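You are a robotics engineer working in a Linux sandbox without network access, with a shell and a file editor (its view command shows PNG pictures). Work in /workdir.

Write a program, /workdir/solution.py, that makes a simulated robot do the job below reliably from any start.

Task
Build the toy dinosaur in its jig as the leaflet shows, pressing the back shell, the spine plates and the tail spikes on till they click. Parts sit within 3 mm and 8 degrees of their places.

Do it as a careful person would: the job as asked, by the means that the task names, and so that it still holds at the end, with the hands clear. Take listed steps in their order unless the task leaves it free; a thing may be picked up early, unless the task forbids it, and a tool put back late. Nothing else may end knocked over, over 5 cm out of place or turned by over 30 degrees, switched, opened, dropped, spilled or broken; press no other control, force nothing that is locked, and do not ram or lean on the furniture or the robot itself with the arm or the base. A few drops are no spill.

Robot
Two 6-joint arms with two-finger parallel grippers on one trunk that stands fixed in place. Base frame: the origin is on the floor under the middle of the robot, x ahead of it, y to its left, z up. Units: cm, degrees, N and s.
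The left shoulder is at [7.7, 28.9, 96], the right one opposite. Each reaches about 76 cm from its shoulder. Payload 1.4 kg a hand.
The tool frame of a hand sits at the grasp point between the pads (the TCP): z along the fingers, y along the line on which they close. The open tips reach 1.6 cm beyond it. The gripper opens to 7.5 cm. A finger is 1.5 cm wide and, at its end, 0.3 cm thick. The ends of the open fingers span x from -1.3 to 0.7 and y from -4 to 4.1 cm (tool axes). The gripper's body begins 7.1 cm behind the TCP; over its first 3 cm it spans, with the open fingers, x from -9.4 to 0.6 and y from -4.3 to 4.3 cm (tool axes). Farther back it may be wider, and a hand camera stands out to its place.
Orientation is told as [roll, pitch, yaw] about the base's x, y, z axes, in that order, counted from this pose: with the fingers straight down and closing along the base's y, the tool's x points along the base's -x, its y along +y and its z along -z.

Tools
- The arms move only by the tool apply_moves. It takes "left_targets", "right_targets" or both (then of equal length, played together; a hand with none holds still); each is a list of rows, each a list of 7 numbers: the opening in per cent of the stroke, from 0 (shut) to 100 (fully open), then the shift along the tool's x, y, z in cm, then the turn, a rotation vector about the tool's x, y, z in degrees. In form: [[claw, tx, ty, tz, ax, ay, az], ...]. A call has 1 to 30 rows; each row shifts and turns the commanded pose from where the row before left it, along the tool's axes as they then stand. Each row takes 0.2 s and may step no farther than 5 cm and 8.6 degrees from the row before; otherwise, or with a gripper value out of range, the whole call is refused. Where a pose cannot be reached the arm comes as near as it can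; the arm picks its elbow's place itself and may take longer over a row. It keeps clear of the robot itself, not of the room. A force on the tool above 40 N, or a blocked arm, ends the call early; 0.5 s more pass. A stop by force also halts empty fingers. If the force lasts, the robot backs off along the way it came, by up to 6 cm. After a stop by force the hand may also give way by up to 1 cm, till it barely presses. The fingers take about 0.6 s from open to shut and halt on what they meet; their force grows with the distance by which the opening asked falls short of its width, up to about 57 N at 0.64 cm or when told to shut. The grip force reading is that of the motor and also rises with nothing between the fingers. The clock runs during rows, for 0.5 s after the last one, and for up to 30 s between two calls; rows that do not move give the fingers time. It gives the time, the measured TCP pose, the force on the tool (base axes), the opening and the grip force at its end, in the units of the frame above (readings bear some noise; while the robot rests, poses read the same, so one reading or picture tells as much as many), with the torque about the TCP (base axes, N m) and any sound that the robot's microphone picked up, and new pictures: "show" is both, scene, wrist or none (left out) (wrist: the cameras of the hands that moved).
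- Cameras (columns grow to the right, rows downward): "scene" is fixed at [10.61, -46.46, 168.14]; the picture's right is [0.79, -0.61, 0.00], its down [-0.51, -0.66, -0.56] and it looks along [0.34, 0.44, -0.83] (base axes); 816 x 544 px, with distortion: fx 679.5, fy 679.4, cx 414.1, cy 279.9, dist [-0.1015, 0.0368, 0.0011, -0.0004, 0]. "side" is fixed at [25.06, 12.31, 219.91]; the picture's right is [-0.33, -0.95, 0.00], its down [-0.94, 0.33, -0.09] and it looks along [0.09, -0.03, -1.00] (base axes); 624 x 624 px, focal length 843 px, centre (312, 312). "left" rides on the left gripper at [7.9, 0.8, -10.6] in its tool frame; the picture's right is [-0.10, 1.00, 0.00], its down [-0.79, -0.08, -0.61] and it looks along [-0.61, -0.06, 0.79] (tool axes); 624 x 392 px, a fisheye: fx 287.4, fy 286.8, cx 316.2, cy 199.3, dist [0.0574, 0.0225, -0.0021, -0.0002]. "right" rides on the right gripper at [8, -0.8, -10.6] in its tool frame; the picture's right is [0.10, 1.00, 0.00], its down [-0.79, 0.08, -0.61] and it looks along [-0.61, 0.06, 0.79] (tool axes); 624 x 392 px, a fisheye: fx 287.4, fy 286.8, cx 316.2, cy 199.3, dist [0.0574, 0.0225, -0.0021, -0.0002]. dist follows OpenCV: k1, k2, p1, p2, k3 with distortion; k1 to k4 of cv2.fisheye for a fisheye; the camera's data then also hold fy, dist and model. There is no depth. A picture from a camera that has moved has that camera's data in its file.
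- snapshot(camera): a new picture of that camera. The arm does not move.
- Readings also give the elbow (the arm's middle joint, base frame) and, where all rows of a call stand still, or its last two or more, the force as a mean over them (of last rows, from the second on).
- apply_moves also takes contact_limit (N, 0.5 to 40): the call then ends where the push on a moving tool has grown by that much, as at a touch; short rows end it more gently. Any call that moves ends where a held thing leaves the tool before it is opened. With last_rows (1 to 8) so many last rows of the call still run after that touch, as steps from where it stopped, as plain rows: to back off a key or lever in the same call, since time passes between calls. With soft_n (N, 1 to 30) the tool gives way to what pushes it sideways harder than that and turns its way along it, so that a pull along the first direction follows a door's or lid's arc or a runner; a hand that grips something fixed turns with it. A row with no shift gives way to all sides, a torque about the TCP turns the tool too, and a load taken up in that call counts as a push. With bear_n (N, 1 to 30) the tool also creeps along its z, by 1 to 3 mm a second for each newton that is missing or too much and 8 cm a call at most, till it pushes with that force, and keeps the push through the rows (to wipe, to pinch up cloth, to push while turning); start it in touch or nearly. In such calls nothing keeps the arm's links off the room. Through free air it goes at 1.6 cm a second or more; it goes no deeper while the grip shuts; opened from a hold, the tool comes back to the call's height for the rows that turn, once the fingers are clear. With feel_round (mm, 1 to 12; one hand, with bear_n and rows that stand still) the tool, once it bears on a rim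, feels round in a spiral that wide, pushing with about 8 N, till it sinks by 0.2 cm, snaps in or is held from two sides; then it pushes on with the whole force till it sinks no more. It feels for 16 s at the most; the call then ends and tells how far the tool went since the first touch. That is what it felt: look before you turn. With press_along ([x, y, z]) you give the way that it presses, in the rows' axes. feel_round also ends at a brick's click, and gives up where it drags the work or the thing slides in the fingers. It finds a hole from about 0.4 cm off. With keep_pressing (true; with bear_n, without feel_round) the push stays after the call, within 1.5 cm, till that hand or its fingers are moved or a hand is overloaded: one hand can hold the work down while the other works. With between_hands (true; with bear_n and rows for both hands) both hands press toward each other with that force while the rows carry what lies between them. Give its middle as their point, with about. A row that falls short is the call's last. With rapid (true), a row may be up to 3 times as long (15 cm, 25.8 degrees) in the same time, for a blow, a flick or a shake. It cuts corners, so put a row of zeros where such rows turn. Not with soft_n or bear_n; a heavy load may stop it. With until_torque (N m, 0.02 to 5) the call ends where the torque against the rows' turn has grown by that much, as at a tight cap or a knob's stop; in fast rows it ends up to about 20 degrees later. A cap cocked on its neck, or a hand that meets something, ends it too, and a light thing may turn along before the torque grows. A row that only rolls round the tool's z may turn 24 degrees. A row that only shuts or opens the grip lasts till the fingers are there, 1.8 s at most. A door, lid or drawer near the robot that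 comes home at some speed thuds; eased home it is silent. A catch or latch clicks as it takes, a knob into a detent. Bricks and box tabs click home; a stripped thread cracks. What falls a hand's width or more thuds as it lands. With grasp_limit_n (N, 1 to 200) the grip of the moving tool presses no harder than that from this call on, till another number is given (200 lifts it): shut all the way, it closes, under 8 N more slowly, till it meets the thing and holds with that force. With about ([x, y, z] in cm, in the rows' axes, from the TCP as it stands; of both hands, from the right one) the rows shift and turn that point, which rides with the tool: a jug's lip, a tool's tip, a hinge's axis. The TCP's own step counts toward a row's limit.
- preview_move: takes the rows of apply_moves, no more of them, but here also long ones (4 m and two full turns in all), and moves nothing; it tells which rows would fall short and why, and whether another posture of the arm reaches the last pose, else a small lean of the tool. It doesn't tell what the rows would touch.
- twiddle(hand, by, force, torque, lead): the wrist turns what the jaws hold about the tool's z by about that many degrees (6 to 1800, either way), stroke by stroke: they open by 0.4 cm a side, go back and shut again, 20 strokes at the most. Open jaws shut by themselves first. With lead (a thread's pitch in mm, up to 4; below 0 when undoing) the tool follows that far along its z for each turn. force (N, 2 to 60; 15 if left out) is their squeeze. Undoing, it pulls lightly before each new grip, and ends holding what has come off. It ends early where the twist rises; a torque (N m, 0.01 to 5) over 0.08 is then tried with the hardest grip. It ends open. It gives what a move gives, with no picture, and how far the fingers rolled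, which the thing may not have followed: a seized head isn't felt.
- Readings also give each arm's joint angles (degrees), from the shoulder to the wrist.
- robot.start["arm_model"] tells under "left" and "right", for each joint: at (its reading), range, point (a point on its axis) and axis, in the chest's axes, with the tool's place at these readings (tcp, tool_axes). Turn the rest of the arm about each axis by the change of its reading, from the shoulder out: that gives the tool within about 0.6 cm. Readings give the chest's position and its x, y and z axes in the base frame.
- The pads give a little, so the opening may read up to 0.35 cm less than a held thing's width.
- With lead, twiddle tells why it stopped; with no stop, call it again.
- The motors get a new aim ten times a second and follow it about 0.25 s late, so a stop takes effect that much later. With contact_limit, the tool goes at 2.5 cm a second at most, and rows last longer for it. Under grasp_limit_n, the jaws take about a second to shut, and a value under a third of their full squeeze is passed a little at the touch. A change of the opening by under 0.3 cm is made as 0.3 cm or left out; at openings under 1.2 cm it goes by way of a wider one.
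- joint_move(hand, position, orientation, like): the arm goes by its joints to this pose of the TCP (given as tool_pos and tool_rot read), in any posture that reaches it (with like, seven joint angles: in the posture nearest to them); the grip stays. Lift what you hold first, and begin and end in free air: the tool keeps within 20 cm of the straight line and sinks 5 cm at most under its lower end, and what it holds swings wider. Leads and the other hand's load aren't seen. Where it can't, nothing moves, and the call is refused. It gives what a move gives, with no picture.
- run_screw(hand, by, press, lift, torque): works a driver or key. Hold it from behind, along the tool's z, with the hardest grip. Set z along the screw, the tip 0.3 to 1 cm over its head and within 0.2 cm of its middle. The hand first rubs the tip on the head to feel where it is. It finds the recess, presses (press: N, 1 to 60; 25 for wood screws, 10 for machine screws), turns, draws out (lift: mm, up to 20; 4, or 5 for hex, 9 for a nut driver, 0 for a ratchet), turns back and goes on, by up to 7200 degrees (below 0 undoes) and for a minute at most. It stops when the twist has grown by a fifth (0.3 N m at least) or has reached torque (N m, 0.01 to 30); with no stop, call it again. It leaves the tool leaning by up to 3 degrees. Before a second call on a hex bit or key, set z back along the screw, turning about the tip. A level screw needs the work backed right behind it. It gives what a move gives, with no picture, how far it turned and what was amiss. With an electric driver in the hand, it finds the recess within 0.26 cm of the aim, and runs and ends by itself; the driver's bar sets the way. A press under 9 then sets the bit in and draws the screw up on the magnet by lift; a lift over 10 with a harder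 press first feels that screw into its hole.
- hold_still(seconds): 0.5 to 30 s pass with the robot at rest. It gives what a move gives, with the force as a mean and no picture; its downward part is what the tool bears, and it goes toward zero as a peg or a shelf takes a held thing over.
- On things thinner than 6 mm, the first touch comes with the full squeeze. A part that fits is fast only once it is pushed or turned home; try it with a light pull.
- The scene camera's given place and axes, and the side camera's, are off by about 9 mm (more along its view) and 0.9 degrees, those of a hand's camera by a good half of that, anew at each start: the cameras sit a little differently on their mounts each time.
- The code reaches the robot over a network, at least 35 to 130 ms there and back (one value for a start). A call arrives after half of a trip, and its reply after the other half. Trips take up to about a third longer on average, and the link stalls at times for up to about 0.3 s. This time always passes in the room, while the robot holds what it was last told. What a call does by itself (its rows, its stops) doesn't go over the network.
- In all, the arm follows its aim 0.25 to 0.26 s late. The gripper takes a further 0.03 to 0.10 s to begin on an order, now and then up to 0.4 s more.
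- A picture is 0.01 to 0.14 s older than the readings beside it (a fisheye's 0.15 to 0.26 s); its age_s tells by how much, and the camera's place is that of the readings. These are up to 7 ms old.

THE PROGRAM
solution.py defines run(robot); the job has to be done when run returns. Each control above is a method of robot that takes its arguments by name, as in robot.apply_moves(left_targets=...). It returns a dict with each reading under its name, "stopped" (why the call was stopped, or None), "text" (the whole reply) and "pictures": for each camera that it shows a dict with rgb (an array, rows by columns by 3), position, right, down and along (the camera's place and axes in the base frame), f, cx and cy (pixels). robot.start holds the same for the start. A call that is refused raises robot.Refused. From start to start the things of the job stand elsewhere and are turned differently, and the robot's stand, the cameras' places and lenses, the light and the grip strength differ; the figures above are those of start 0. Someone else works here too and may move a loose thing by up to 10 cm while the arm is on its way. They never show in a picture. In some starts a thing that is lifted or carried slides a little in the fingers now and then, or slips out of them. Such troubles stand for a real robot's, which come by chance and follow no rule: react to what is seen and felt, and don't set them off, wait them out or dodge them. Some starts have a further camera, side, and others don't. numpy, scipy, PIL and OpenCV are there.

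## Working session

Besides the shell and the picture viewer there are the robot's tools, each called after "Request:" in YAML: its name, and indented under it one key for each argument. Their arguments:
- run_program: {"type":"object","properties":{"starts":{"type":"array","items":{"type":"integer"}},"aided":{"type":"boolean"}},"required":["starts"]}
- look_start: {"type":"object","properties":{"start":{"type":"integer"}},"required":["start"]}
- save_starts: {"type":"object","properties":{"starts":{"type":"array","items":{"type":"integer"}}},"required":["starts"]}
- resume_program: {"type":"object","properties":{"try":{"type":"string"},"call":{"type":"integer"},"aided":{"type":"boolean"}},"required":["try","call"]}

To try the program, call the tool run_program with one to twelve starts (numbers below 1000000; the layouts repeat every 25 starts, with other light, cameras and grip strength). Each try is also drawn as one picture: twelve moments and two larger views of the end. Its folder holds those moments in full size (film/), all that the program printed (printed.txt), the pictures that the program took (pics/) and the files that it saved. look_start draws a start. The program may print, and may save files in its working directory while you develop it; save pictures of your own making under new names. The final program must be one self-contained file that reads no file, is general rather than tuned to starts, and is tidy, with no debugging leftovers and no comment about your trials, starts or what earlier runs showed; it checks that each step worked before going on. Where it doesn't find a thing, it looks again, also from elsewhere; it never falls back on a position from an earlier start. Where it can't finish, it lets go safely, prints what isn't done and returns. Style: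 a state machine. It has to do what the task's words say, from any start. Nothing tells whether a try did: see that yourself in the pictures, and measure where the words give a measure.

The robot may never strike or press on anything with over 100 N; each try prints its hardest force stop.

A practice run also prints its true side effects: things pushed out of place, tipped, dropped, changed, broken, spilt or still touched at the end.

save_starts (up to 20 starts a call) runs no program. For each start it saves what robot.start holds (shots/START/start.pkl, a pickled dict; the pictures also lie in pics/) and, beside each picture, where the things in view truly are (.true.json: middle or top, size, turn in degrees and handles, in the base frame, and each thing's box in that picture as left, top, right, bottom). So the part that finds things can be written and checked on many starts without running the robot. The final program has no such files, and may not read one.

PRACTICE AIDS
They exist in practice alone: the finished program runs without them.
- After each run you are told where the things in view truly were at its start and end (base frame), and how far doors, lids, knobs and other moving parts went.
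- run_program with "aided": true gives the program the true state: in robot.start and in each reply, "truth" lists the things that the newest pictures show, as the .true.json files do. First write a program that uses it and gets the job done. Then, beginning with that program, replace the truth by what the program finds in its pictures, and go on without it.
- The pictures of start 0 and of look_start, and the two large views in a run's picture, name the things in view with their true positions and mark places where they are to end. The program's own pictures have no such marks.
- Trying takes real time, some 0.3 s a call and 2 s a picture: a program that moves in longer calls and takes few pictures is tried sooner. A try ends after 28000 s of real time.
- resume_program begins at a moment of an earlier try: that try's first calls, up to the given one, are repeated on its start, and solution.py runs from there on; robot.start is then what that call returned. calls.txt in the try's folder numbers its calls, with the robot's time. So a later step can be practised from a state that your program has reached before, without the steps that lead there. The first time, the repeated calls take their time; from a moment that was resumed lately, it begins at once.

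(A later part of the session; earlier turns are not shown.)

```bash
cd /workdir && cat src/j_skills.py
```

```text
# ---------------------------------------------------------------- skills

# Where the tries at a site begin, ahead and across of where it is seen.
FEELERS = np.array([(-0.04, 0), (-0.15, 0), (-0.06, 0), (-0.1, 0.12), (-0.1, -0.12), (-0.3, 0), (0.1, 0),
                    (-0.1, 0.22), (-0.1, -0.22)])
LIGHT_PUSH = 2.5
PRESSES = np.array([7, 13, 17, 20, 23, 26, 29, 32])
STALL = 0.35  # how far the command may run on without a tool that is not held up


class Mishap(Exception):
    """Something did not go as planned."""


class Upset(Mishap):
    """A part has moved, through no fault of the plan."""


class Stuck(Mishap):
    """A part can't be placed the way it is held."""


class Hand:
    """The things that one arm does with parts, each checked by eye or by feel."""

    def __init__(self, arm, scene):
        self.arm, self.scene = arm, scene
        self.grip_width = self.glimpse = None
        self.lead = np.zeros(3)
        self.trace = []  # dev

    def check(self, arrived):
        arm, part = self.arm, self.arm.held
        if part is not None and arm.width < min(0.5 * self.grip_width, self.grip_width - 0.15):
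            arm.held = None
            self.scene.forget(part)
            raise Upset(f"the {part.name} slipped out")
        if not arrived:
            raise Mishap(arm.reply["stopped"] or "the arm found no way")

    def travel(self, angles):
        route = find_route(self.arm, angles, self.scene)
        self.check(route is not None and self.arm.go(route[1:]))

    def approach(self, goal):
        angles, miss = self.arm.calibration.solve(goal)
        if miss > 0.1 or room_from_robot(self.arm, angles[None])[0] < 0:
            raise Stuck("the place is out of reach")
        self.travel(angles)

    def slide(self, goal, stride=1.2):
        """Goes straight to a pose in short steps, each of which corrects the last."""
        start, self.lead = self.arm.pose, np.zeros(3)
        count = int(length(twist_between(start, goal)[:3]) / stride) + 1
        for k in range(count):
            self.check(self.arm.step(blend(start, goal, (k + 1) / count)))

    def settle(self, goal, across, upward=0.15, point=(0, 0, 0), tries=6):
        """Steps to the goal till a point of the tool lies this near to where it should."""
        for _ in range(tries):
            miss = twist_between(self.arm.pose, goal, point)
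            if length(miss[:2]) < across and abs(miss[2]) < upward and length(miss[3:]) < 1:
                return
            self.check(self.arm.step(goal))

    def creep(self, shift, fix, point):
        """Takes a small step down, and notes how far the command has run on without the tool."""
        arm, before = self.arm, self.arm.pose
        self.check(arm.creep(np.r_[shift, 0, 0, 0], fix, point))
        moved = twist_between(before, arm.pose, point)[:3]
        self.lead += shift + fix[:3] - moved * [1, 1, 2]
        self.lead[2] = min(self.lead[2], 0)
        if self.lead[2] == 0:
            arm.sag = arm.command - arm.angles - arm.drag * JOINT_FRICTION

    def lower(self, goal, across, point=np.zeros(3), way=Z):
        """Creeps down till a point of the tool is level with its goal. Returns whether nothing stopped it."""
        for _ in range(25):
            miss = twist_between(self.arm.pose, goal, point)
            height = -miss[:3] @ way
            self.trace.append('%.0f,%.0f,%.0f' % tuple(-100 * miss[:3]))  # dev
            if height < 0.04:
                return True
            if -self.lead[2] > STALL * (1.3 if height < 0.35 else 3) or length(self.lead[:2]) > 1.1:
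                break
            fix = np.r_[miss[:3] + height * way, 0, 0, miss[5]]
            drop = 0.03 if height < 0.3 and length(fix[:3]) > across else np.clip(0.5 * height, 0.07, 0.5)
            self.creep(-drop * way, 0.6 * fix, point)
        return False

    def touch_down(self, point, depth):
        """Creeps straight down till the tool rests on something, or has sunk this far."""
        start = self.arm.pose
        while -self.lead[2] < STALL and (sunk := -twist_between(start, self.arm.pose, point)[2]) < depth:
            self.creep(-Z * (0.12 if sunk < 0.3 else 0.2), np.zeros(6), point)

    def bear_down(self, force, point, depth=1.0):
        """Follows a light push down till the tool sinks no more, or has sunk this far."""
        start = self.arm.pose
        for _ in range(5):
            before = self.arm.pose
            self.check(self.arm.push(force, point))
            if twist_between(before, self.arm.pose, point)[2] > -0.06 or -twist_between(start, self.arm.pose, point)[2] > depth:
                return

    def rubbing_axes(self, point):
        """The level directions in which the wrist can drag a point of the tool: forward only, and to both sides."""
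        across = unit(self.arm.pose[:3, 1] * [1, 1, 0])
        ahead = np.cross(across, Z)
        return np.array([ahead * np.copysign(1, self.arm.jacobian(point)[2] @ self.arm.swinging(ahead, point)), across])

    def feel(self, point, sway):
        """Rubs a point of the tool forward over a rim, swaying from side to side, till it drops."""
        arm, start, axes = self.arm, self.arm.pose, self.rubbing_axes(point)
        moved, lag = np.zeros(3), 0.12
        for k in range(1, 9 if sway else 5):
            goal = np.array([(0.055 if sway else 0.08) * k, sway * (-1) ** k]) @ axes
            way = unit((goal - moved) * [1, 1, 0])
            self.check(arm.push(LIGHT_PUSH, point, arm.swinging(goal - moved + lag * way, point)))
            moved = twist_between(start, arm.pose, point)[:3]
            self.trace.append('f%.0f,%.0f,%.0f(%.0f)' % (*(100 * axes @ moved), 100 * moved[2], 100 * lag))  # dev
            if moved[2] < -0.22:
                break
            lag = np.clip(lag + 0.6 * (goal - moved) @ way, 0, 0.6)

    def rise(self, height):
        self.slide(shifted(self.arm.pose, way_up(self.arm.pose) * height), 1.5)

    def look(self, *parts):
        view = self.scene.look(self.arm, *parts)
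        if view.quality < 0.25:
            raise Mishap("the camera can't make out where it is")
        return view

    def study(self, part, least_quality=0.4):
        """Looks at a part. What has snapped home is not doubted, nor is what sits in a site and is seen badly."""
        view = self.look(part)
        plain = share_in_sight(part, view.eye, self.scene.bodies(part) + view.blockers) > 0.2
        plain &= part.site is None or unit(view.eye - part.centre)[2] > 0.25
        if part.root is part and part.quality < least_quality and plain:
            self.scene.forget(part)
            Search(self.scene, [view]).run()
            raise Mishap(f"the {part.name} is not where it should be")
        return view

    def fit_load(self, views, grasp, spread, reaches):
        """The held part's pose in the tool's frame as the views show it, and how well they bear it out."""
        arm, tool = self.arm, self.arm.pose
        part = Part(arm.held.name, tool @ grasp)
        part.prior = (part.pose, stiffness([spread, 0.04, spread], [1, 3 + 4 * spread, 1], tool[:3, :3]))
        bodies = self.scene.bodies(arm.held) + gripper(tool, arm.width)
        quality = support(fit([(view, part) for view in views], [part], bodies, reaches, 200))
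        return inverse(tool) @ part.pose, quality

    def load_has_slid(self, view):
        """Whether the hand's own camera sees the held part elsewhere than before. It can't tell just where."""
        glimpse, quality = self.fit_load([view], self.glimpse, 0.2, (12, 6, 3))
        slip = twist_between(self.glimpse, glimpse, self.arm.held.shape.centre)
        note('  held %.2f' % quality, show(slip), 'w', self.arm.width)  # dev
        return length(slip[:3]) > 0.1 or length(slip[3:]) > 4 or quality < 0.25

    def examine_load(self):
        """Has the other hand look from the side at how the part sits in the fingers."""
        arm, other, centre = self.arm, self.arm.partner, self.arm.held.shape.centre
        routes = (find_route(other, posture, self.scene) for posture in side_viewpoints(other, self.scene)[:8])
        route = next((route for route in routes if route is not None), None)
        if route is None:
            note('  NO SIDE VIEW')  # dev
            return
        self.check(other.go(route[1:]))
        views = [self.scene.look(other), self.scene.look(arm)]
        views[1].trust = 0.1 if arm.held.name in ("spike", *PLATES) else 1
        self.check(other.go(route[-2::-1]))
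        down = -way_up(arm.pose) @ arm.pose[:3, :3]
        starts = [twisted(arm.grasp, np.r_[drop * down, turn * Y], carry(arm.grasp, centre))
                  for drop in (0, 0.45, 0.9) for turn in (0, -12, 12)]
        fits = [self.fit_load(views, start, 0.5, (12, 6, 3)) for start in starts]
        grasp = max(fits, key=lambda pair: pair[1] - 0.006 * length(twist_between(arm.grasp, pair[0])[3:]))[0]
        grasp, quality = self.fit_load(views, grasp, 0.5, (4, 3))
        slip = twist_between(arm.grasp, grasp, ENTRIES[arm.held.name].key)
        note('  EXAMINE', len(views), '%.2f' % quality, show(slip), np.round([q for _, q in fits], 2))  # dev
        slid = length(slip[:3]) > 0.12 or length(slip[3:]) > 4
        if quality > 0.35:
            arm.grasp = blend(arm.grasp, grasp, 1 if slid else 0.4)
        views[1].trust = 1
        self.glimpse = self.fit_load(views[1:], arm.grasp, 0.2, (6, 3))[0]
        if quality > 0.35 and (length(slip[:3]) > 0.3 or length(slip[3:]) > 6):
            raise Upset(f"the {arm.held.name} has slid in the fingers")

    @property
    def hold(self):
        """The grasp that the hand really has."""
        return Grasp(inverse(self.arm.grasp), self.grip_width + 0.1, rough=self.glimpse is None)

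    def shut(self, part, grasp):
        """Shuts the fingers, in two stages on a thin part. If the robot starts back, the part comes along."""
        arm, before = self.arm, inverse(self.arm.pose) @ part.pose
        if grasp.width < 1:
            self.check(arm.grip(grasp.width + 0.15))
        calm = arm.grip(0, grasp_limit_n=12 if grasp.rough else 200)
        if not calm and arm.reply[arm.side + "_grasp_force"] > 5 and arm.width > 0.15:
            part.move_to(arm.pose @ before)
            arm.held, arm.grasp, self.grip_width, self.glimpse = part, before, arm.width, None
        self.check(calm)

    def grab(self, part, grasp):
        """Gets the fingers round a part, and grips it."""
        def above(height):
            tool = part.pose @ grasp.frame
            return shifted(tool, way_up(tool) * height)

        arm, hover = self.arm, hover_height(part, part.pose, grasp, part.site)
        near = max(sunk_depth(part, part.pose, above(0)), 0.8) + 0.5
        arm.grip(grasp.opening)
        self.approach(above(hover))
        if self.scene.review(self.study(part), part):
            raise Upset("something has been moved")
        self.slide(above(near), 2.0)
        self.settle(above(near), 0.2, 0.3)
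        self.trace = []  # dev
        self.lower(above(0.5), 0.3, way=way_up(arm.pose))
        self.study(part, 0.2)
        if not self.lower(above(0), 0.08, way=way_up(arm.pose)) and length(twist_between(above(0), arm.pose)[:3]) > 0.35:
            raise Mishap(f"the fingers don't get round the {part.name}")
        note('  lower', *self.trace)  # dev
        note('  at grasp', show(twist_between(above(0), arm.pose)))  # dev
        if self.lead[2] < -STALL / 2:
            self.relax()
        self.shut(part, grasp)
        note('  width', arm.width, 'of', grasp.width, 'force', arm.reply[arm.side + '_grasp_force'])  # dev
        if not max(0.15, grasp.width - (2.0 if grasp.rough else 0.6)) < arm.width < grasp.width + 0.5:
            self.scene.forget(part)
            raise Mishap(f"the fingers missed the {part.name}")
        view = self.scene.look(arm, part)
        part.move_to(part.pose)
        arm.held, arm.grasp, self.grip_width = part, inverse(arm.pose) @ part.pose, arm.width
        self.glimpse = None if grasp.rough else self.fit_load([view], arm.grasp, 0.2, (6, 3))[0]
        note('  grasp', show(twist_between(inverse(grasp.frame), arm.grasp, part.shape.centre)), '' if grasp.rough else 'glimpse ' + show(twist_between(arm.grasp, self.glimpse, part.shape.centre)))  # dev

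    def take(self, part, grasp):
        """Picks a part up."""
        site, hover = part.site, hover_height(part, part.pose, grasp, part.site)
        self.grab(part, grasp)
        if not self.draw_out(site):
            self.let_go(part.pose, site)
            raise Mishap(f"the {part.name} is jammed")
        self.rise(hover - 1.5)

    def draw_out(self, site):
        """Lifts the held part a little. If what it sat on comes along, puts both back and returns False."""
        start = self.arm.pose
        self.rise(1.5)
        if site is None or site.host is None:
            return True
        host = site.host.part.root
        if not self.scene.has_moved(host, self.look(host), self.arm.pose @ inverse(start)):
            return True
        note('  CAME ALONG')  # dev
        self.slide(start, 0.5)
        return False

    def relax(self):
        """Stops pushing, and stays where it is."""
        self.check(self.arm.go([self.arm.angles], 0))

    def let_go(self, frame, site=None, home=False):
        arm, part, grasp = self.arm, self.arm.held, self.hold
        arm.held = None
        part.move_to(frame if site is None else site.pose, site, home)
        arm.grip(grasp.opening)
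        self.relax()
        self.rise(0.6)
        self.rise(hover_height(part, frame, grasp, site) - 0.6)

    def set_down(self, frame):
        """Puts the held part on the mat. The grip is light at the last, so that the part settles before it is free."""
        def above(height):
            return shifted(frame, Z * height) @ inverse(arm.grasp)

        arm, part, rough = self.arm, self.arm.held, self.hold.rough
        self.approach(above(hover_height(part, frame, self.hold, None)))
        view = self.scene.look(arm)
        if self.scene.review(view, part):
            raise Upset("something has been moved")
        if not rough and self.load_has_slid(view):
            self.examine_load()
        self.slide(above(1.0), 1.5)
        self.lower(above(0), 0.3)
        self.check(arm.grip(0, grasp_limit_n=2))
        self.touch_down(np.zeros(3), 0.35 if part.name == "spike" else 0.15)
        note('  down', show(twist_between(above(0), arm.pose)))  # dev
        self.let_go(frame)
        part.lies_flat = True
        if rough or mismatch(part.name, frame, self.scene.nearest_rest(part))[1] > 5:
            self.scene.forget(part)
        else:
            self.study(part)

    def enter(self, site, twin, offset, doubtful):
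        """One try at lowering the held part into a site. Returns whether it went in."""
        def above(height, aside=0.0):
            return shifted(seat() @ pose((aside, 0, height)), shift) @ twin @ inverse(arm.grasp)

        def seat():
            return levelled(site.pose) if site.snaps and site.kind != "back" else site.pose

        def off_seat():
            return twist_between(seat() @ twin, arm.pose @ arm.grasp, entry.key)

        arm, entry, shift = self.arm, ENTRIES[self.arm.held.name], np.zeros(3)
        hosts = [] if site.host is None else [site.host.part]
        self.approach(above(hover_height(arm.held, site.pose @ twin, self.hold, site), entry.aside))
        view = self.look(*hosts)
        if doubtful or self.hold.rough or self.load_has_slid(view):
            self.examine_load()
        key = carry(arm.grasp, entry.key)
        shift = offset @ self.rubbing_axes(key)
        self.slide(above(entry.gates[0] + 1.3, entry.aside), 1.5)
        self.settle(above(entry.gates[0] + 1.0), 0.15, 0.3, key)
        self.lower(above(entry.gates[0] + 0.4), 0.3, key)
        self.look(*hosts)
        self.trace = []  # dev
        if all(self.lower(above(gate), 0.05, key) for gate in entry.gates):
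            self.touch_down(key, entry.gates[-1])
        self.trace = self.trace[-2:] + ['>', show(off_seat()), '%.0f' % (100 * self.lead[2])]  # dev
        if off_seat()[2] > entry.gates[0] + 0.3:
            note('  enter', *self.trace, 'HIGH')  # dev
            self.relax()
            return False
        if off_seat()[2] > 0.2:
            self.bear_down(LIGHT_PUSH, key, off_seat()[2] + 0.35)
        self.trace.append('b%.0f' % (100 * off_seat()[2]))  # dev
        for _ in entry.gates:
            if off_seat()[2] > entry.inside - 0.05:
                self.feel(key, 0 if site.rolls else 0.11)
                self.bear_down(LIGHT_PUSH, key, off_seat()[2] + 0.35)
        self.trace.append('b%.0f' % (100 * off_seat()[2]))  # dev
        if not site.rolls and 0.2 < off_seat()[2] < entry.gates[-1] - 0.1:
            self.bear_down(2 * LIGHT_PUSH, key, off_seat()[2] + 0.35)
        note('  enter', *self.trace, show(off_seat()), arm.reply[arm.side + '_wrist_force'][2])  # dev
        self.relax()
        self.look(*hosts)
        note('  seat', show(off_seat()), 'axes', self.rubbing_axes(key)[0].round(1))  # dev
        return -0.3 < off_seat()[2] < entry.inside and length(off_seat()[:2]) < entry.leeway

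    def insert(self, site, twin):
        """Lowers the held part into a site, presses it home if the grasp allows that, and lets go."""
        arm, part = self.arm, self.arm.held
        arm.sounds.clear()
        presses = 2 * (site.kind == part.name != "back" and site.snaps)
        for count, offset in enumerate(FEELERS if part.name in ("spike", *PLATES) else (FEELERS - FEELERS[0]) * 0.7):
            inside = self.enter(site, twin, offset, count % 3 == (0 if part.name == "spike" else 2))
            if inside and presses:
                presses, inside = presses - 1, self.press(carry(arm.grasp, ENTRIES[part.name].key))
                self.relax()
            if inside or arm.snapped or not self.draw_out(site):
                break
        else:
            raise Stuck(f"the {part.name} does not go in")
        self.let_go(site.pose @ twin, site, site.kind == part.name and (arm.snapped or not site.snaps))
        self.study(part)

    def press(self, point):
        """Presses down harder and harder till something snaps home, and eases off.

        Returns False if the part can't be in its seat: it slid off, or it bore a push that must have snapped it.
        """
        arm, resting, start, before = self.arm, self.arm.command, self.arm.angles, self.arm.pose
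        commands = resting + np.outer(PRESSES, arm.pushing(-Z, point))
        force, slid = 0, False
        for force, command in zip(PRESSES[room_from_robot(arm, commands) > -0.3], commands):
            if not arm.follow([command] * 2):
                force = 0
                break
            slid = length(twist_between(before, arm.pose, point)[:3]) > 0.7 + 0.04 * force
            if arm.snapped or slid:
                break
        note('  press', force, show(twist_between(before, arm.pose, point)), arm.reply[arm.side + '_wrist_force'], arm.sounds)  # dev
        for share in (0.65, 0.35, 0.12, 0) if force else ():
            self.check(arm.follow([resting + arm.angles - start + arm.pushing(-Z * force * share, point)]))
        return arm.snapped or not slid and force < 23

    def press_in(self, part, grasp):
        """Grips a part that sits loose in its site, and presses it home."""
        arm, site = self.arm, part.site
        arm.sounds.clear()
        self.grab(part, grasp)
        key = carry(arm.grasp, ENTRIES[part.name].key)
        self.bear_down(LIGHT_PUSH, key, 0.3)
        self.press(key)
        self.relax()
        self.let_go(part.pose, site, arm.snapped)
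        self.study(part)

    def press_on(self, part, poke):
        """Presses the back shell home with the tips of the shut fingers."""
        def above(height):
            return shifted(part.pose @ poke.frame, Z * height)

        arm = self.arm
        arm.grip(0, grasp_limit_n=200)
        arm.sounds.clear()
        self.approach(above(HOVER))
        self.study(part)
        self.slide(above(1.2))
        point = carry(inverse(poke.frame), Z * part.shape.bounds[1, 2])
        self.lower(above(0.4), 0.1, point)
        self.touch_down(point, 0.8)
        self.bear_down(LIGHT_PUSH, point, 0.3)
        self.press(point)
        part.site.done = arm.snapped
        self.relax()
        self.rise(HOVER)
        self.study(part)
```

```bash
cd /workdir && cat src/k_builder.py src/b2_leaflet.py
```

```text
# ---------------------------------------------------------------- the state machine

SURVEY_SPOTS = [(-8, 12), (14, 12), (14, 36), (-8, 36), (-8, -12), (14, -12), (14, -36), (-8, -36)]
FAR_SPOTS = [(24, 24), (24, -24), (0, 46), (0, -52), (22, 44), (22, -48)]
MOST_SETBACKS = 12


class Builder:
    """Each state is a method that does its share and returns the next state."""

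    def __init__(self, robot):
        self.robot, self.scene = robot, Scene()
        jig = rough_jig_position([robot.start["pictures"][side] for side in ("left", "right")], self.scene.bench)
        self.arms = [Arm(robot, side, pose(-jig)) for side in ("left", "right")]
        self.arms[0].partner, self.arms[1].partner = self.arms[::-1]
        self.hands = {arm: Hand(arm, self.scene) for arm in self.arms}
        self.views, self.move, self.target, self.aim = [], None, None, None
        self.mishap, self.setbacks, self.may_press, self.unchecked = None, 0, True, False

    def run(self, state):
        while state is not None:
            checkpoint(self, state)  # dev
            try:
                self.aim = None
                state = state()
            except (Mishap, self.robot.Refused) as mishap:
                note('MISHAP', mishap)  # dev
                self.mishap, self.setbacks = mishap, self.setbacks + 1
                if self.aim is not None and not isinstance(mishap, Upset):
                    self.scene.flops.append(self.aim)
                state = self.recover if self.setbacks < MOST_SETBACKS + 5 else self.finish

    def park(self, arm):
        posture = parking(arm, self.scene)
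        if np.abs(arm.angles - posture).max() > 5:
            self.hands[arm].travel(posture)

    def look_at(self, point, distance):
        """A picture of a point, by the hand that gets the better one; or None."""
        options = [(cost + length(point - carry(arm.calibration.base, arm.chain.points[0])) / 10, k, angles)
                   for k, arm in enumerate(self.arms) for cost, angles in viewpoints(arm, point, distance, self.scene)[:1]]
        if not options:
            return None
        _, k, angles = min(options)
        arm = self.arms[k]
        self.park(arm.partner)
        arm.grip(STROKE)
        self.hands[arm].travel(angles)
        return self.scene.look(arm)

    def planner_for_load(self, arm):
        """A planner for the part in a hand, and the costs that make it begin with the grasp that the hand has."""
        planner = Planner(self.scene, self.arms, arm.held, [self.hands[arm].hold, *grasps_of(arm.held.name)])
        start = np.full((2, len(planner.grasps)), np.inf)
        start[self.arms.index(arm), 0] = 0
        return planner, start

    def prepare(self):
        for arm in self.arms:
            arm.balance = neutral_balance(self.robot.start["pictures"][arm.side]["rgb"])
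            arm.resync()
            arm.calibrate_mount()
            arm.grip(STROKE)
            self.scene.balance_colours(arm, self.scene.look(arm))
            self.views.append(self.scene.look(arm))
        return self.survey

    def survey(self):
        for spot in SURVEY_SPOTS:
            self.views.append(self.look_at(np.r_[spot, 0], 29))
        self.views = [view for view in self.views if view is not None]
        frame = leaflet_pose(self.views)
        if frame is not None:
            self.scene.leaflet.pose, self.scene.leaflet.shape = frame, make_leaflet((0.6, 0.6, 0))
        Search(self.scene, self.views).run()
        self.views = []
        note('missing', self.scene.missing())  # dev
        return self.search

    def search(self):
        """Looks for what is missing: round where it was last seen, then everywhere."""
        spots, views = [spot + 8 * offset for spot in self.scene.last_seen for offset in ROUND_ABOUT], []
        for spot in spots + [np.r_[spot, 0] for spot in SURVEY_SPOTS + FAR_SPOTS]:
            if not self.scene.missing():
                break
            view = self.look_at(spot, 24)
            if view is not None:
                self.scene.review(view)
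                views.append(view)
                found = Search(self.scene, views[-4:]).run() if len(views) > 1 else []
                note('found', [(p.name, p.centre.round(1), round(p.score, 2)) for p in found], 'missing', self.scene.missing())  # dev
        self.scene.last_seen = []
        return self.choose

    def choose(self):
        """Picks the next site to fill, and plans how."""
        sites = next((todo for step in self.scene.steps if (todo := [site for site in step if not site.done])), None)
        if self.unchecked and (sites is None or sites[0].kind == "back"):
            return self.inspect
        if sites is None:
            return self.finish
        if self.target not in sites:
            self.target, self.setbacks = sites[0], 0
        if self.setbacks > MOST_SETBACKS:
            return self.finish
        if self.scene.last_seen:
            return self.search
        seated = self.target.part
        if seated is not None and seated.name == self.target.kind and self.may_press:
            return self.press_home
        parts = [part for part in self.scene.parts if part.name == self.target.kind and not part.fixed]
        if not parts:
            self.scene.last_seen.append(self.target.pose[:3, 3])
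            raise Mishap(f"no {self.target.kind} is to be seen")
        self.move = next_move(self.scene, self.arms, parts if seated is None else [seated], self.target)
        note('PLAN', self.target.name, self.move.arm.side, 'cost %.1f' % self.move.cost, 'from', self.move.part.centre.round(1), 'to', self.move.site and self.move.site.name, self.move.pose[:3, 3].round(1), 'rough' * self.move.grasp.rough, self.move.grasp.frame[:3].T.round(2).tolist()[1:])  # dev
        if not np.isfinite(self.move.cost):
            self.scene.forget(self.move.part)
            raise Mishap(f"no {self.target.kind} is within reach")
        self.setbacks += self.move.site is not self.target
        return self.fetch

    def fetch(self):
        move = self.move
        self.park(move.arm.partner)
        self.aim = move.arm, move.part.pose @ move.grasp.frame
        self.hands[move.arm].take(move.part, move.grasp)
        return self.deliver

    def deliver(self):
        move, self.may_press = self.move, True
        self.unchecked |= move.part.name != "back"
        self.park(move.arm.partner)
        self.aim = move.arm, (np.eye(4) if move.site is None else move.site.pose) @ move.pose @ move.grasp.frame
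        if move.site is None:
            self.hands[move.arm].set_down(move.pose)
        else:
            self.hands[move.arm].insert(move.site, move.pose)
        return self.choose

    def press_home(self):
        """Presses home the part that sits loose in the target."""
        part, self.may_press = self.target.part, False
        poke = part.name == "back"
        grasps = make_pokes() if poke else [grasp.turned(turn) for grasp in grasps_of(part.name)
                                            for turn in twins(part.name) if grasp.frame[2, 2] < -0.5]
        planner = Planner(self.scene, self.arms, part, grasps)
        move = planner.move(planner.costs(part.pose, None if poke else self.target), None, part.pose)
        note('PRESS', move.arm.side, 'cost %.1f' % move.cost, move.grasp.frame[:3].T.round(2).tolist()[1:])  # dev
        if np.isfinite(move.cost):
            self.park(move.arm.partner)
            self.aim = move.arm, part.pose @ move.grasp.frame
            (Hand.press_on if poke else Hand.press_in)(self.hands[move.arm], part, move.grasp)
        if not self.target.done:
            raise Mishap(f"the {part.name} does not snap")
        return self.choose

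    def inspect(self):
        """Looks the work over from both sides, and forgets the limbs that are not in their places."""
        self.unchecked = False
        limbs = {site.part: [] for site in itertools.chain(*self.scene.steps[1:3]) if site.part is not None}
        for arm, y in zip(self.arms, (6, -8)):
            self.park(arm.partner)
            for _, posture in viewpoints(arm, np.array([0, y, 5]), 20, self.scene)[:1]:
                self.hands[arm].travel(posture)
                view = self.hands[arm].look(*limbs)
                for part, qualities in limbs.items():
                    if view.faces(part) and share_in_sight(part, view.eye, self.scene.bodies(part) + view.blockers) > 0.3:
                        qualities.append(part.quality)
        note('INSPECT', *('%s %s %s' % (p.name, np.round(q, 2), show(twist_between(p.site.pose, p.pose, p.pivot))) for p, q in limbs.items()))  # dev
        for part, qualities in limbs.items():
            if max(qualities, default=1) < 0.35 and not self.scene.steps[3][0].done:
                self.scene.forget(part)
        return self.choose

    def recover(self):
        """Gets the hands clear after a mishap."""
        for arm, hand in self.hands.items():
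            if arm.held is None and arm.opening == 0:
                arm.grip(max(arm.width + 1, 1.5))
            if arm.pose[2, 3] < 15:
                with contextlib.suppress(Mishap):
                    hand.relax()
                    hand.rise(3)
            with contextlib.suppress(self.robot.Refused):
                arm.resync()
        return self.replan if any(arm.held for arm in self.arms) else self.choose

    def replan(self):
        """Finds where the held part can go with the grasp that the hand has now."""
        arm = next(arm for arm in self.arms if arm.held is not None)
        planner, start = self.planner_for_load(arm)
        ends, direct = planner.ends(self.target), not (self.hands[arm].hold.rough or isinstance(self.mishap, Stuck))
        self.move = planner.plan(self.target, start, ends, direct and self.setbacks <= MOST_SETBACKS)
        if not np.isfinite(self.move.cost):
            self.move = planner.detour(self.target, start, ends)
        note('REPLAN', 'cost %.1f' % self.move.cost, 'to', self.move.site and self.move.site.name, self.move.pose[:3, 3].round(1))  # dev
        return self.deliver if np.isfinite(self.move.cost) else self.finish

    def finish(self):
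        """Lays down on the mat what is still held, and takes the hands away."""
        for arm, hand in self.hands.items():
            with contextlib.suppress(Mishap, self.robot.Refused):
                if arm.held is not None:
                    planner, start = self.planner_for_load(arm)
                    move = planner.tumble(start)
                    if np.isfinite(move.cost):
                        hand.set_down(move.pose)
            with contextlib.suppress(Mishap, self.robot.Refused):
                self.park(arm)
        return self.report

    def report(self):
        todo = [site.name for step in self.scene.steps for site in step if not site.done]
        print("Not done: " + ", ".join(todo) if todo else "The dinosaur is built.")


def run(robot):
    builder = Builder(robot)
    builder.run(builder.prepare)


# ---------------------------------------------------------------- what the leaflet shows

# Per kind of part, how it goes home: the point of it that has to be steered, the height over its seat at which
# it is clear of everything there, by how much it stands off along its own x below that, the heights at which
# it meets a rim, and the height and the sideways miss under which it has surely gone in.
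Entry = collections.namedtuple("Entry", "key clear aside gates inside leeway", defaults=[0.45])
ENTRIES = {"belly": Entry((0, 0, -2), 1.5, 0, (0.6,), 0.4),
           "leg": Entry((-0.3, 0, 4.35), 4.9, 0.6, (1.15,), 0.55),
           "head": Entry((-0.3, 0, 1.05), 1.7, 0.5, (1.4,), 0.6),
           "tail": Entry((-0.3, 0, 1.05), 1.7, 0.5, (1.4,), 0.6),
           "back": Entry((0, 0, -0.6), 2.0, 0, (0.95, 0.62), 0.42),
           "spike": Entry((0, 0, -0.63), 0.63, 0, (0.65,), 0.33, 0.35),
           **{kind: Entry((0, 0, -0.7), 0.7, 0, (0.72,), 0.36, 0.35) for kind in PLATES}}
# Per kind of part, by how much it may be shifted and turned as it sits in its place, along and about the jig's axes.
PLAY = {"belly": ([0.08, 0.15, 0.01], [0.4, 1, 1]), "back": ([0.1, 0.17, 0.08], [0.7, 1.5, 1]),
        "leg": ([0.15, 0.18, 0.02], [2, 1.5, 2.5]), "head": ([0.15, 0.18, 0.01], [0.7, 6, 2.5]),
        "tail": ([0.15, 0.18, 0.01], [0.7, 6, 2.5]), **{kind: ([0.12, 0.12, 0.05], 2.5) for kind in ("spike", *PLATES)}}


class Site:
    """A place for a part: on the bench, or on the part that sits in another site."""

    def __init__(self, name, kind, host, position, yaw=0, snaps=False):
        self.name, self.kind, self.host, self.snaps = name, kind, host, snaps
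        self.local = pose(position, rotation(Z * yaw))
        self.part, self.done = None, False

    @property
    def pose(self):
        if self.host is None:
            return self.local
        return (self.host.pose if self.host.part is None else self.host.part.pose) @ self.local

    @property
    def ideal(self):
        """The pose that it has if every part under it sits just where it should."""
        return self.local if self.host is None else self.host.ideal @ self.local

    @property
    def rolls(self):
        """Whether a push at its side would roll the part that it is on."""
        return self.host is not None and self.host.kind in ("head", "tail") and self.kind in PLATES

    def takes(self, kind):
        """Whether a part of this kind can be put here now. Any plate stands in any slot."""
        fits = kind == self.kind or kind in PLATES and self.kind in (None, *PLATES)
        return fits and self.part is None and (self.host is None or self.host.done)


def make_steps():
    """The leaflet's steps, each a list of sites that may be filled in any order."""
    small, medium, large = PLATES
    belly = Site("belly shell", "belly", None, (0, 0, 5.87), 90)
    legs = [Site("leg", "leg", belly, (x, 2.75 * side, -4.87), 90 * side) for x in (3.2, -3.2) for side in (1, -1)]
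    head = Site("head", "head", belly, (6.85, 0, -1.67))
    tail = Site("tail", "tail", belly, (-6.85, 0, -1.67), 180)
    back = Site("back shell", "back", belly, (0, 0, 0), snaps=True)
    ridge = [Site(kind + " on the back", kind, back, (x, 0, z), snaps=True)
             for (x, z), kind in zip(BACK_SLOTS, (small, medium, large, medium, small))]
    ends = [Site(f"{kind} on the {host.name}", kind, host, (x, 0, z), snaps=True)
            for (x, z), kind, host in zip([NECK_SLOT, *TAIL_SLOTS], (small, medium, small), (head, tail, tail))]
    spikes = [Site("tail spike", "spike", tail, hole, snaps=True) for hole in CLUB_HOLES]
    return [[belly], legs, [head, tail], [back], ridge, ends, spikes]


def make_rack_slots():
    return [Site("rack", None, None, (x, -25.76 - 5 * k, 1.2), 90) for x in (5, 10.5) for k in range(4)]
```

```bash
cd /workdir && cat src/i_planning.py
```

```text
# ---------------------------------------------------------------- grasps and plans

# Per kind of part, the ways to pinch it: (centre, closing axis, width, spots of the pad, penalty).
# A spot of the pad is given by its x and its distance from the fingertip.
DEEP, SHALLOW = [(-0.1, 0.65)], [(0, 0.35)]
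CORNERS = [(0.5, 0.2), (-0.5, 0.2)]
PINCHES = {
    "belly": [((x, 0, -0.6), Y, 5.4, DEEP, 0.15 * abs(x)) for x in (0, -1.5, 1.5)],
    "back": [((x, 0, 0.7), Y, 5.35, [(-0.1, 0.45)], 0.2 * abs(x)) for x in (0, -1, 1, -2.5, 2.5)],
    "leg": [((0.885, 0, 4.2), Y, 2.58, DEEP, 0), ((1.2, 0, 4.4), Y, 2.58, [(0, 0.6)], 0.2),
            ((0.51, 0, 4.4), X, 2.52, SHALLOW, 0.5),
            *(((0.84, 0, 3.0), rotation(Z * angle) @ X, width, DEEP, 2.0)
              for angle, width in ((0, 1.7), (30, 2.0), (-30, 2.0), (90, 2.3)))],
    "head": [((2.9, 0, 1.3), Y, 1.95, DEEP, 0), ((1.2, 0, 1.3), Y, 2.2, DEEP, 0.4),
             ((4.9, 0, 1.12), Y, 2.14, SHALLOW, 0.8), ((4.6, 0, 1.12), Z, 2.2, DEEP, 2.0)],
    "tail": [((3.0, 0, 1.1), Y, 2.1, DEEP, 0), ((5.2, 0, 0.9), Y, 1.85, DEEP, 0.4),
             ((8.4, 0, 0.95), Y, 3.19, SHALLOW, 0.8), ((8.4, 0, 0.72), Z, 1.45, DEEP, 2.0)],
    "spike": [((0, 0, 0.82), Y, 1.2, SHALLOW, 0)],
    **{kind: [((0, 0, 1.05), Y, 0.5, DEEP, 0), ((0, 0, 0.466 * high[2]), X, 2 * high[0], SHALLOW + CORNERS, 1.5)]
       for kind in PLATES for high in [SHAPES[kind].bounds[1]]}}
# Pinches that will do only for moving a part to a better spot.
ROUGH_PINCHES = {
    "belly": [((x, 0, -0.6), Y, 5.4, DEEP, 1) for x in (-4.3, 4.3)],
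    "back": [((x, 0, 0.7), Y, 5.3, [(-0.1, 0.45)], 1) for x in (-4.3, 4.3)],
    "leg": [((0.85, 0, z), rotation(Z * angle) @ X, 2.0, SHALLOW, 0.5) for z in (0.6, 1.8) for angle in (0, 45, 90, 135)]
    + [((0.6, 0, 2.85), Z, 5.7, SHALLOW, 1)],
    "head": [((6.3, 0, 0.95), Y, 1.85, SHALLOW, 1), ((1.0, 0, 1.4), Z, 2.7, DEEP, 2), ((3.2, 0, 1.25), Z, 1.85, DEEP, 1.5)],
    "tail": [((1.0, 0, 1.3), Y, 2.3, DEEP, 1), ((10.6, 0, 0.9), Y, 3.19, SHALLOW, 1), ((3.0, 0, 1.1), Z, 2.2, DEEP, 1.5)],
    "spike": [((0, 0, 0.97), Z, 3.21, SHALLOW, 0.5), ((0, 0, 1.3), Y, 1.0, SHALLOW, 1), ((0, 0, 0.2), Y, 1.2, SHALLOW, 0.3)],
    **{kind: [((0, 0, (high[2] - 0.7) / 2), Z, high[2] + 0.7, CORNERS, 1)]
       for kind in PLATES for high in [SHAPES[kind].bounds[1]]}}
FINGER_GAP = 0.45
HOVER = 2.5
REGRASP_COST = 4.0
SNAP_FORCE = 18
MOST_GIVE = 10  # the robot stops where the command leads the tool by much more than this
# Who takes a part and how, and where it goes. If that is a site, the pose is relative to the site.
Move = collections.namedtuple("Move", "cost part arm grasp site pose")


class Grasp:
    """The tool's pose in a part's frame, and the width of the part there. A rough grasp may shift the part."""

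    def __init__(self, frame, width, penalty=0.0, rough=False):
        self.frame, self.width, self.penalty, self.rough = frame, width, penalty, rough
        self.opening = min(max(width + 2 * FINGER_GAP, 1.5), STROKE)

    def turned(self, turn):
        return Grasp(turn @ self.frame, self.width, self.penalty, self.rough)


def pinching(centre, axis, spots, tilts):
    """The poses of the tool, at each tilt about the closing axis, that put a spot of the pads on a centre."""
    approach = unit(np.cross(np.cross(axis, -Z if abs(axis[2]) < 0.9 else X), axis))
    for (x, bite), y, tilt in itertools.product(spots, (axis, -axis), tilts):
        z = rotation(axis * tilt) @ approach
        yield pose(centre, np.c_[np.cross(y, z), y, z]) @ pose((-x, 0, bite - FINGERTIP)), bite


@functools.cache
def grasps_of(kind):
    found = []
    for centre, axis, width, spots, penalty in PINCHES[kind]:
        finger = FINGER_POINTS + Y * width / 2
        points = np.vstack([finger, finger * [1, -1, 1], PALM_POINTS])
        for frame, bite in pinching(centre, axis, spots, np.arange(0, 360, 7.5)):
            if SHAPES[kind].clearance(carry(frame, points), 0).min() > -0.13:
                if width < 1.5 and frame[2, 2] < 0:
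                    lowest = carry(frame, finger[finger[:, 2] > 1])[:, 2].min()
                    frame = shifted(frame, Z * max((0.1 if kind == "spike" else 0.4) - lowest, 0))
                found.append(Grasp(frame, width, penalty + 2 * max(0.3 - bite, 0)))
    return found


def rough_grasps(part):
    """Grasps of a lying part whose closing axis is askew, so that the part turns as the fingers shut."""
    found, ground = [], carry(part.pose, part.shape.corners)[:, 2].min()
    for centre, axis, width, spots, penalty in PINCHES[part.name] + ROUGH_PINCHES[part.name]:
        centre, lengthwise, axis = carry(part.pose, centre), width > 2.8 and abs(axis[2]) > 0.9, part.pose[:3, :3] @ axis
        yaws = (0, -12, 12) if lengthwise else (0, -16, 16, -32, 32)
        for yaw, skew in itertools.product(yaws, (0, -11, 11, -22, 22)):
            closing = rotation(Z * (heading(axis) + yaw)) @ rotation(Y * skew) @ X
            askew = min(angle_between(closing, axis), angle_between(closing, -axis))
            if askew < 40:
                span = width + 0.45 * (width * (1 / np.cos(np.radians(askew)) - 1) + 1.5 * np.tan(np.radians(abs(yaw))))
                tips = np.vstack(mirrored([(PAD_EDGE, span / 2 + FINGER_GAP + 0.36, FINGERTIP)]))
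                for tool, bite in pinching(centre, closing, spots, range(-50, 51, 10)):
                    lift = max(ground + 0.1 - carry(tool, tips)[:, 2].min(), 0)
                    if lift < bite + 0.1:
                        found.append(Grasp(inverse(part.pose) @ shifted(tool, Z * lift), span,
                                           penalty + (askew / 22) ** 2 + 4 * lift + 0.5, rough=True))
    return found


def make_pokes():
    """The poses in which the shut fingers rest across the back shell's middle slot; if they lean, on their corner."""
    top, pokes = pose(Z * SHAPES["back"].bounds[1, 2]), []
    for yaw, pitch in itertools.product([*range(45, 136, 15), *range(225, 316, 15)], range(-40, 41, 10)):
        tool = turned(Z * yaw) @ turned(Y * pitch) @ DOWN
        pokes.append(Grasp(top @ tool @ pose(X * PAD_EDGE * np.sign(tool[2, 0].round(3)) - Z * FINGERTIP), 0))
    return pokes


def way_up(tool):
    """The steepest way out that lies in the plane of the pads."""
    return unit(Z - tool[2, 1] * tool[:3, 1])


def sunk_depth(part, frame, tool):
    """How far the fingertips reach below the top of the part."""
    return carry(frame, part.shape.corners)[:, 2].max() - carry(tool, FINGER_POINTS)[:, 2].min()


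def hover_height(part, frame, grasp, site):
    """How far above its place the hand stands clear, with or without the part."""
    return max(sunk_depth(part, frame, frame @ grasp.frame), 0 if site is None else ENTRIES[part.name].clear) + HOVER


def alike(tools, tool):
    """Which of the poses are much like this one."""
    return (np.linalg.norm(tools[:, :3, 3] - tool[:3, 3], axis=1) < 1.5) & ((tools * tool)[:, :3, :3].sum((1, 2)) > 2.85)


def thinned(items, most):
    return items[::1 + len(items) // most]


class Planner:
    """Finds the hand and the grasp that take a part to a site, by way of other places if need be.

    Costs come as tables with a row per arm and a column per grasp; inf marks what can't be done.
    """

    def __init__(self, scene, arms, part, grasps):
        self.scene, self.arms, self.part, self.grasps = scene, arms, part, grasps
        self.is_held = any(arm.held is part for arm in arms)

    def costs(self, frame, site=None, among=True, most_skew=25):
        """The cost of holding the part at a pose."""
        tools = frame @ np.array([grasp.frame for grasp in self.grasps])
        lean = np.degrees(np.arccos(np.clip(-tools[:, 2, 2], -1, 1)))
        skew = np.degrees(np.arcsin(np.abs(tools[:, 2, 1]) - 1e-9))
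        allowed = among & np.tile((lean < 62) & (skew < most_skew), (2, 1))
        costs = np.where(allowed, (lean / 45) ** 2 + (2 * skew / most_skew) ** 2, np.inf)
        spare = site is not None and site.kind != self.part.name
        if site is not None and site.rolls:
            costs += [1 if spare else 10 * (grasp.width > 1) for grasp in self.grasps]
        bodies = self.scene.bodies(self.part) + [Body(self.part.shape, frame)]
        for arm, cost in zip(self.arms, costs):
            cost += 3 * sum(alike(tools, tool) for culprit, tool in self.scene.flops if culprit is arm) ** 2
            for height in (0, 1):
                live = np.nonzero(np.isfinite(cost))[0]
                if len(live):
                    frames = tools[live]
                    for tool, k in zip(frames, live if height else []):
                        tool[:3, 3] += way_up(tool) * hover_height(self.part, frame, self.grasps[k], site)
                    angles, awkward = reach(arm, frames, self.scene)
                    cost[live] += awkward * (1.5 - height)
                    if site is not None and site.snaps and not (spare or height or self.part.name == "back"):
                        cost[live] += np.maximum(arm.give(angles) * SNAP_FORCE - MOST_GIVE, 0)
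            for k in np.nonzero(np.isfinite(cost))[0]:
                grasp = self.grasps[k]
                tight = self.tightness(arm, tools[k], grasp, bodies)
                if np.isinf(tight) and spare and grasp.width > 1:  # a plate may be let go before it is quite down
                    tight = 6 + self.tightness(arm, shifted(tools[k], 0.3 * Z), grasp, bodies)
                cost[k] += grasp.penalty + tight
        return costs

    def tightness(self, arm, tool, grasp, bodies):
        """The cost of the little room that the hand has at a grasp and on the way out of it."""
        points, needs = hand_points(arm, grasp.opening)
        lifts = way_up(tool) * np.array([0, 0.6, 1.3, 2.2, 3.4, 5])[:, None, None]
        thin = self.part.name in ("spike", *PLATES)  # the fingertips may come down on the ground round these
        gap = room(carry(tool, points) + lifts + 0.07 * thin * Z, needs, bodies, 0.35).min()
        if gap < -0.04:
            return np.inf
        shut = carry(tool, hand_points(arm, grasp.width * (grasp.width > 1))[0]) + lifts[:3]
        others = room(shut, needs, [body for body in bodies[:-1] if body.name not in ("mat", "jig")], 0.6, -np.inf).min()
        blind = share_in_sight(bodies[-1], carry(tool, arm.mount[:3, 3]), [*bodies[:-1], arm.beam]) < 0.2
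        return np.inf if others < 0.03 else 2 * (1 - gap / 0.35) ** 2 + 5 * (1 - others / 0.6) ** 2 + 3 * blind

    def poses_in(self, site):
        return [site.pose @ turn for turn in twins(self.part.name)]

    def on_mat(self, attitude, near, margin):
        """The poses of the part, turned about the vertical from an attitude, on free spots of the mat, nearest first."""
        shape = self.part.shape
        lying = pose(rot=attitude) @ pose(-shape.centre)
        lying = shifted(lying, -Z * carry(lying, shape.corners)[:, 2].min())
        spots = np.array(list(itertools.product((-13, -10.5, -2, 4, 10), range(-44, 36, 4), [0])))
        found, others = [], [body for body in self.scene.bodies(self.part) if body.name != "mat"]
        for spot in spots[np.argsort(np.linalg.norm(spots - near, axis=1))]:
            frames = np.array([pose(spot, rotation(Z * yaw)) @ lying for yaw in range(0, 360, 30)])
            skins = carry(frames, shape.skin[::3])
            inside = (skins[..., :2] - margin > MAT_EDGES[::2]) & (skins[..., :2] + margin < MAT_EDGES[1::2])
            found += list(frames[inside.all((1, 2)) & (room(skins, np.zeros(1), others, margin, -np.inf) >= margin)])
        return found

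    def stops(self, target):
        """(site, pose) of the places where the part may be set down the right way up, the nearest first."""
        if self.part.name in PLATES:
            spare = [site for site in self.scene.sites if site.takes(self.part.name) and site.kind != self.part.name]
            return [(site, frame) for site in spare for frame in self.poses_in(site)]
        down = RESTS[self.part.name][0] + 0.035 * Z * (self.part.name == "spike")  # dropping its tip would rock it over
        upright = rotation(turn_onto(unit(down), -Z))
        return [(None, frame) for frame in self.on_mat(upright, (self.part.centre + 2 * target.pose[:3, 3]) / 3, 1.0)]

    def move(self, costs, site, frame, more=0.0):
        arm, grasp = np.unravel_index(np.argmin(costs), costs.shape)
        return Move(costs.min() + more, self.part, self.arms[arm], self.grasps[grasp], site,
                    frame if site is None else inverse(site.pose) @ frame)

    def ends(self, target):
        """The cost of holding the part in the target, for each of its poses there."""
        return np.array([self.costs(frame, target) for frame in self.poses_in(target)])

    def plan(self, target, start, ends, direct=True):
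        """The first move of the cheapest way with one stop at most, given the cost of taking the part up."""
        end = ends.min(0)
        best = cheapest(self.move(start + costs, target, frame, 0 if direct else np.inf)
                        for costs, frame in zip(ends, self.poses_in(target)))
        least = start.min() + end.min() + REGRASP_COST
        if best.cost > least + 1:
            among, tried = (start < start.min() + 3) | (end < end.min() + 3), 0
            for site, frame in self.stops(target):
                costs = self.costs(frame, site, among)
                best = cheapest([best, self.move(start + costs, site, frame, (costs + end).min() + REGRASP_COST)])
                tried += 1 if best.cost < least + 8 else 0.1
                if tried > 40:
                    break
        return best

    def roughened(self, start):
        """A planner that knows rough grasps too, and the cost of taking the part up by its grasps."""
        if self.part.site is not None or self.is_held:
            return self, start
        rough = Planner(self.scene, self.arms, self.part, rough_grasps(self.part))
        return (Planner(self.scene, self.arms, self.part, self.grasps + rough.grasps),
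                np.hstack([start, rough.costs(self.part.pose)]))

    def handiest(self, start, bias=0):
        """A planner for the best few grasps, and the cost of taking the part up by them."""
        best = np.unique(np.argsort(start + bias, axis=1)[:, :12])
        return Planner(self.scene, self.arms, self.part, [self.grasps[k] for k in best]), start[:, best]

    def detour(self, target, start, ends):
        """The move to a place from which there is a plan; failing that, one that tips the part toward upright."""
        rough, rough_start = self.roughened(start)
        mover, start = rough.handiest(rough_start)
        if not np.isfinite(start).any():
            return mover.move(start, None, self.part.pose)
        stops, onward = thinned(self.stops(target), 60), ends.min(0)
        tables = [self.costs(frame, site) for site, frame in stops]
        for costs in tables:
            onward = np.minimum(onward, costs + (costs + ends.min(0)).min() + REGRASP_COST)
        if self.part.site is None and not self.is_held:
            stops += [(None, frame) for frame in self.on_mat(self.part.pose[:3, :3], target.pose[:3, 3], 2.0)[:480:5]]
        moves = [mover.move(start + np.inf, None, self.part.pose)]
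        for site, frame in stops:
            costs = start + mover.costs(frame, site, np.isfinite(start))
            if np.isfinite(costs).any():
                rest = (self.costs(frame, site, np.isfinite(onward)) + onward).min()
                moves.append(mover.move(costs, site, frame, rest + REGRASP_COST))
        best = cheapest(moves)
        return best if np.isfinite(best.cost) else rough.tumble(rough_start)

    def tumble(self, start):
        """The move that lets the part go on the mat, as nearly upright as the hand can turn it."""
        attitude, down = self.part.pose[:3, :3], RESTS[self.part.name][0]
        turn = turn_onto(attitude @ down, -Z)
        if length(turn) > 150:
            turn = 180 * unit(attitude[:, 0] * [1, 1, 0])
        leans = np.array([angle_between(grasp.frame[:3, 2], down) for grasp in self.grasps])
        mover, start = self.handiest(start, (leans / 15) ** 2)
        best = mover.move(start + np.inf, None, self.part.pose)
        for leeway, angle in itertools.product((0.4, 1.0), range(int(min(length(turn), 100)), -7, -7)):
            for frame in self.on_mat(rotation(unit(turn) * angle) @ attitude, np.zeros(3), 2.0)[:300:7]:
                costs = start + mover.costs(shifted(frame, Z * leeway), None, np.isfinite(start), 55)
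                best = cheapest([best, mover.move(costs, None, frame, 50)])
            if np.isfinite(best.cost):
                break
        return best


def cheapest(moves):
    return min(moves, key=lambda move: move.cost)


def next_move(scene, arms, parts, target):
    """The first move toward filling a site with one of these parts. Its cost is inf if there is none."""
    planners = [Planner(scene, arms, part, grasps_of(part.name)) for part in parts]
    ends = planners[0].ends(target)
    starts = [(planner, planner.costs(planner.part.pose, planner.part.site)) for planner in planners]
    starts.sort(key=lambda pair: min((pair[1] + ends).min(), pair[1].min() + REGRASP_COST + 10))
    for method, (planner, start) in itertools.product((Planner.plan, Planner.detour), starts):
        move = method(planner, target, start, ends)
        if np.isfinite(move.cost):
            break
    return move
```

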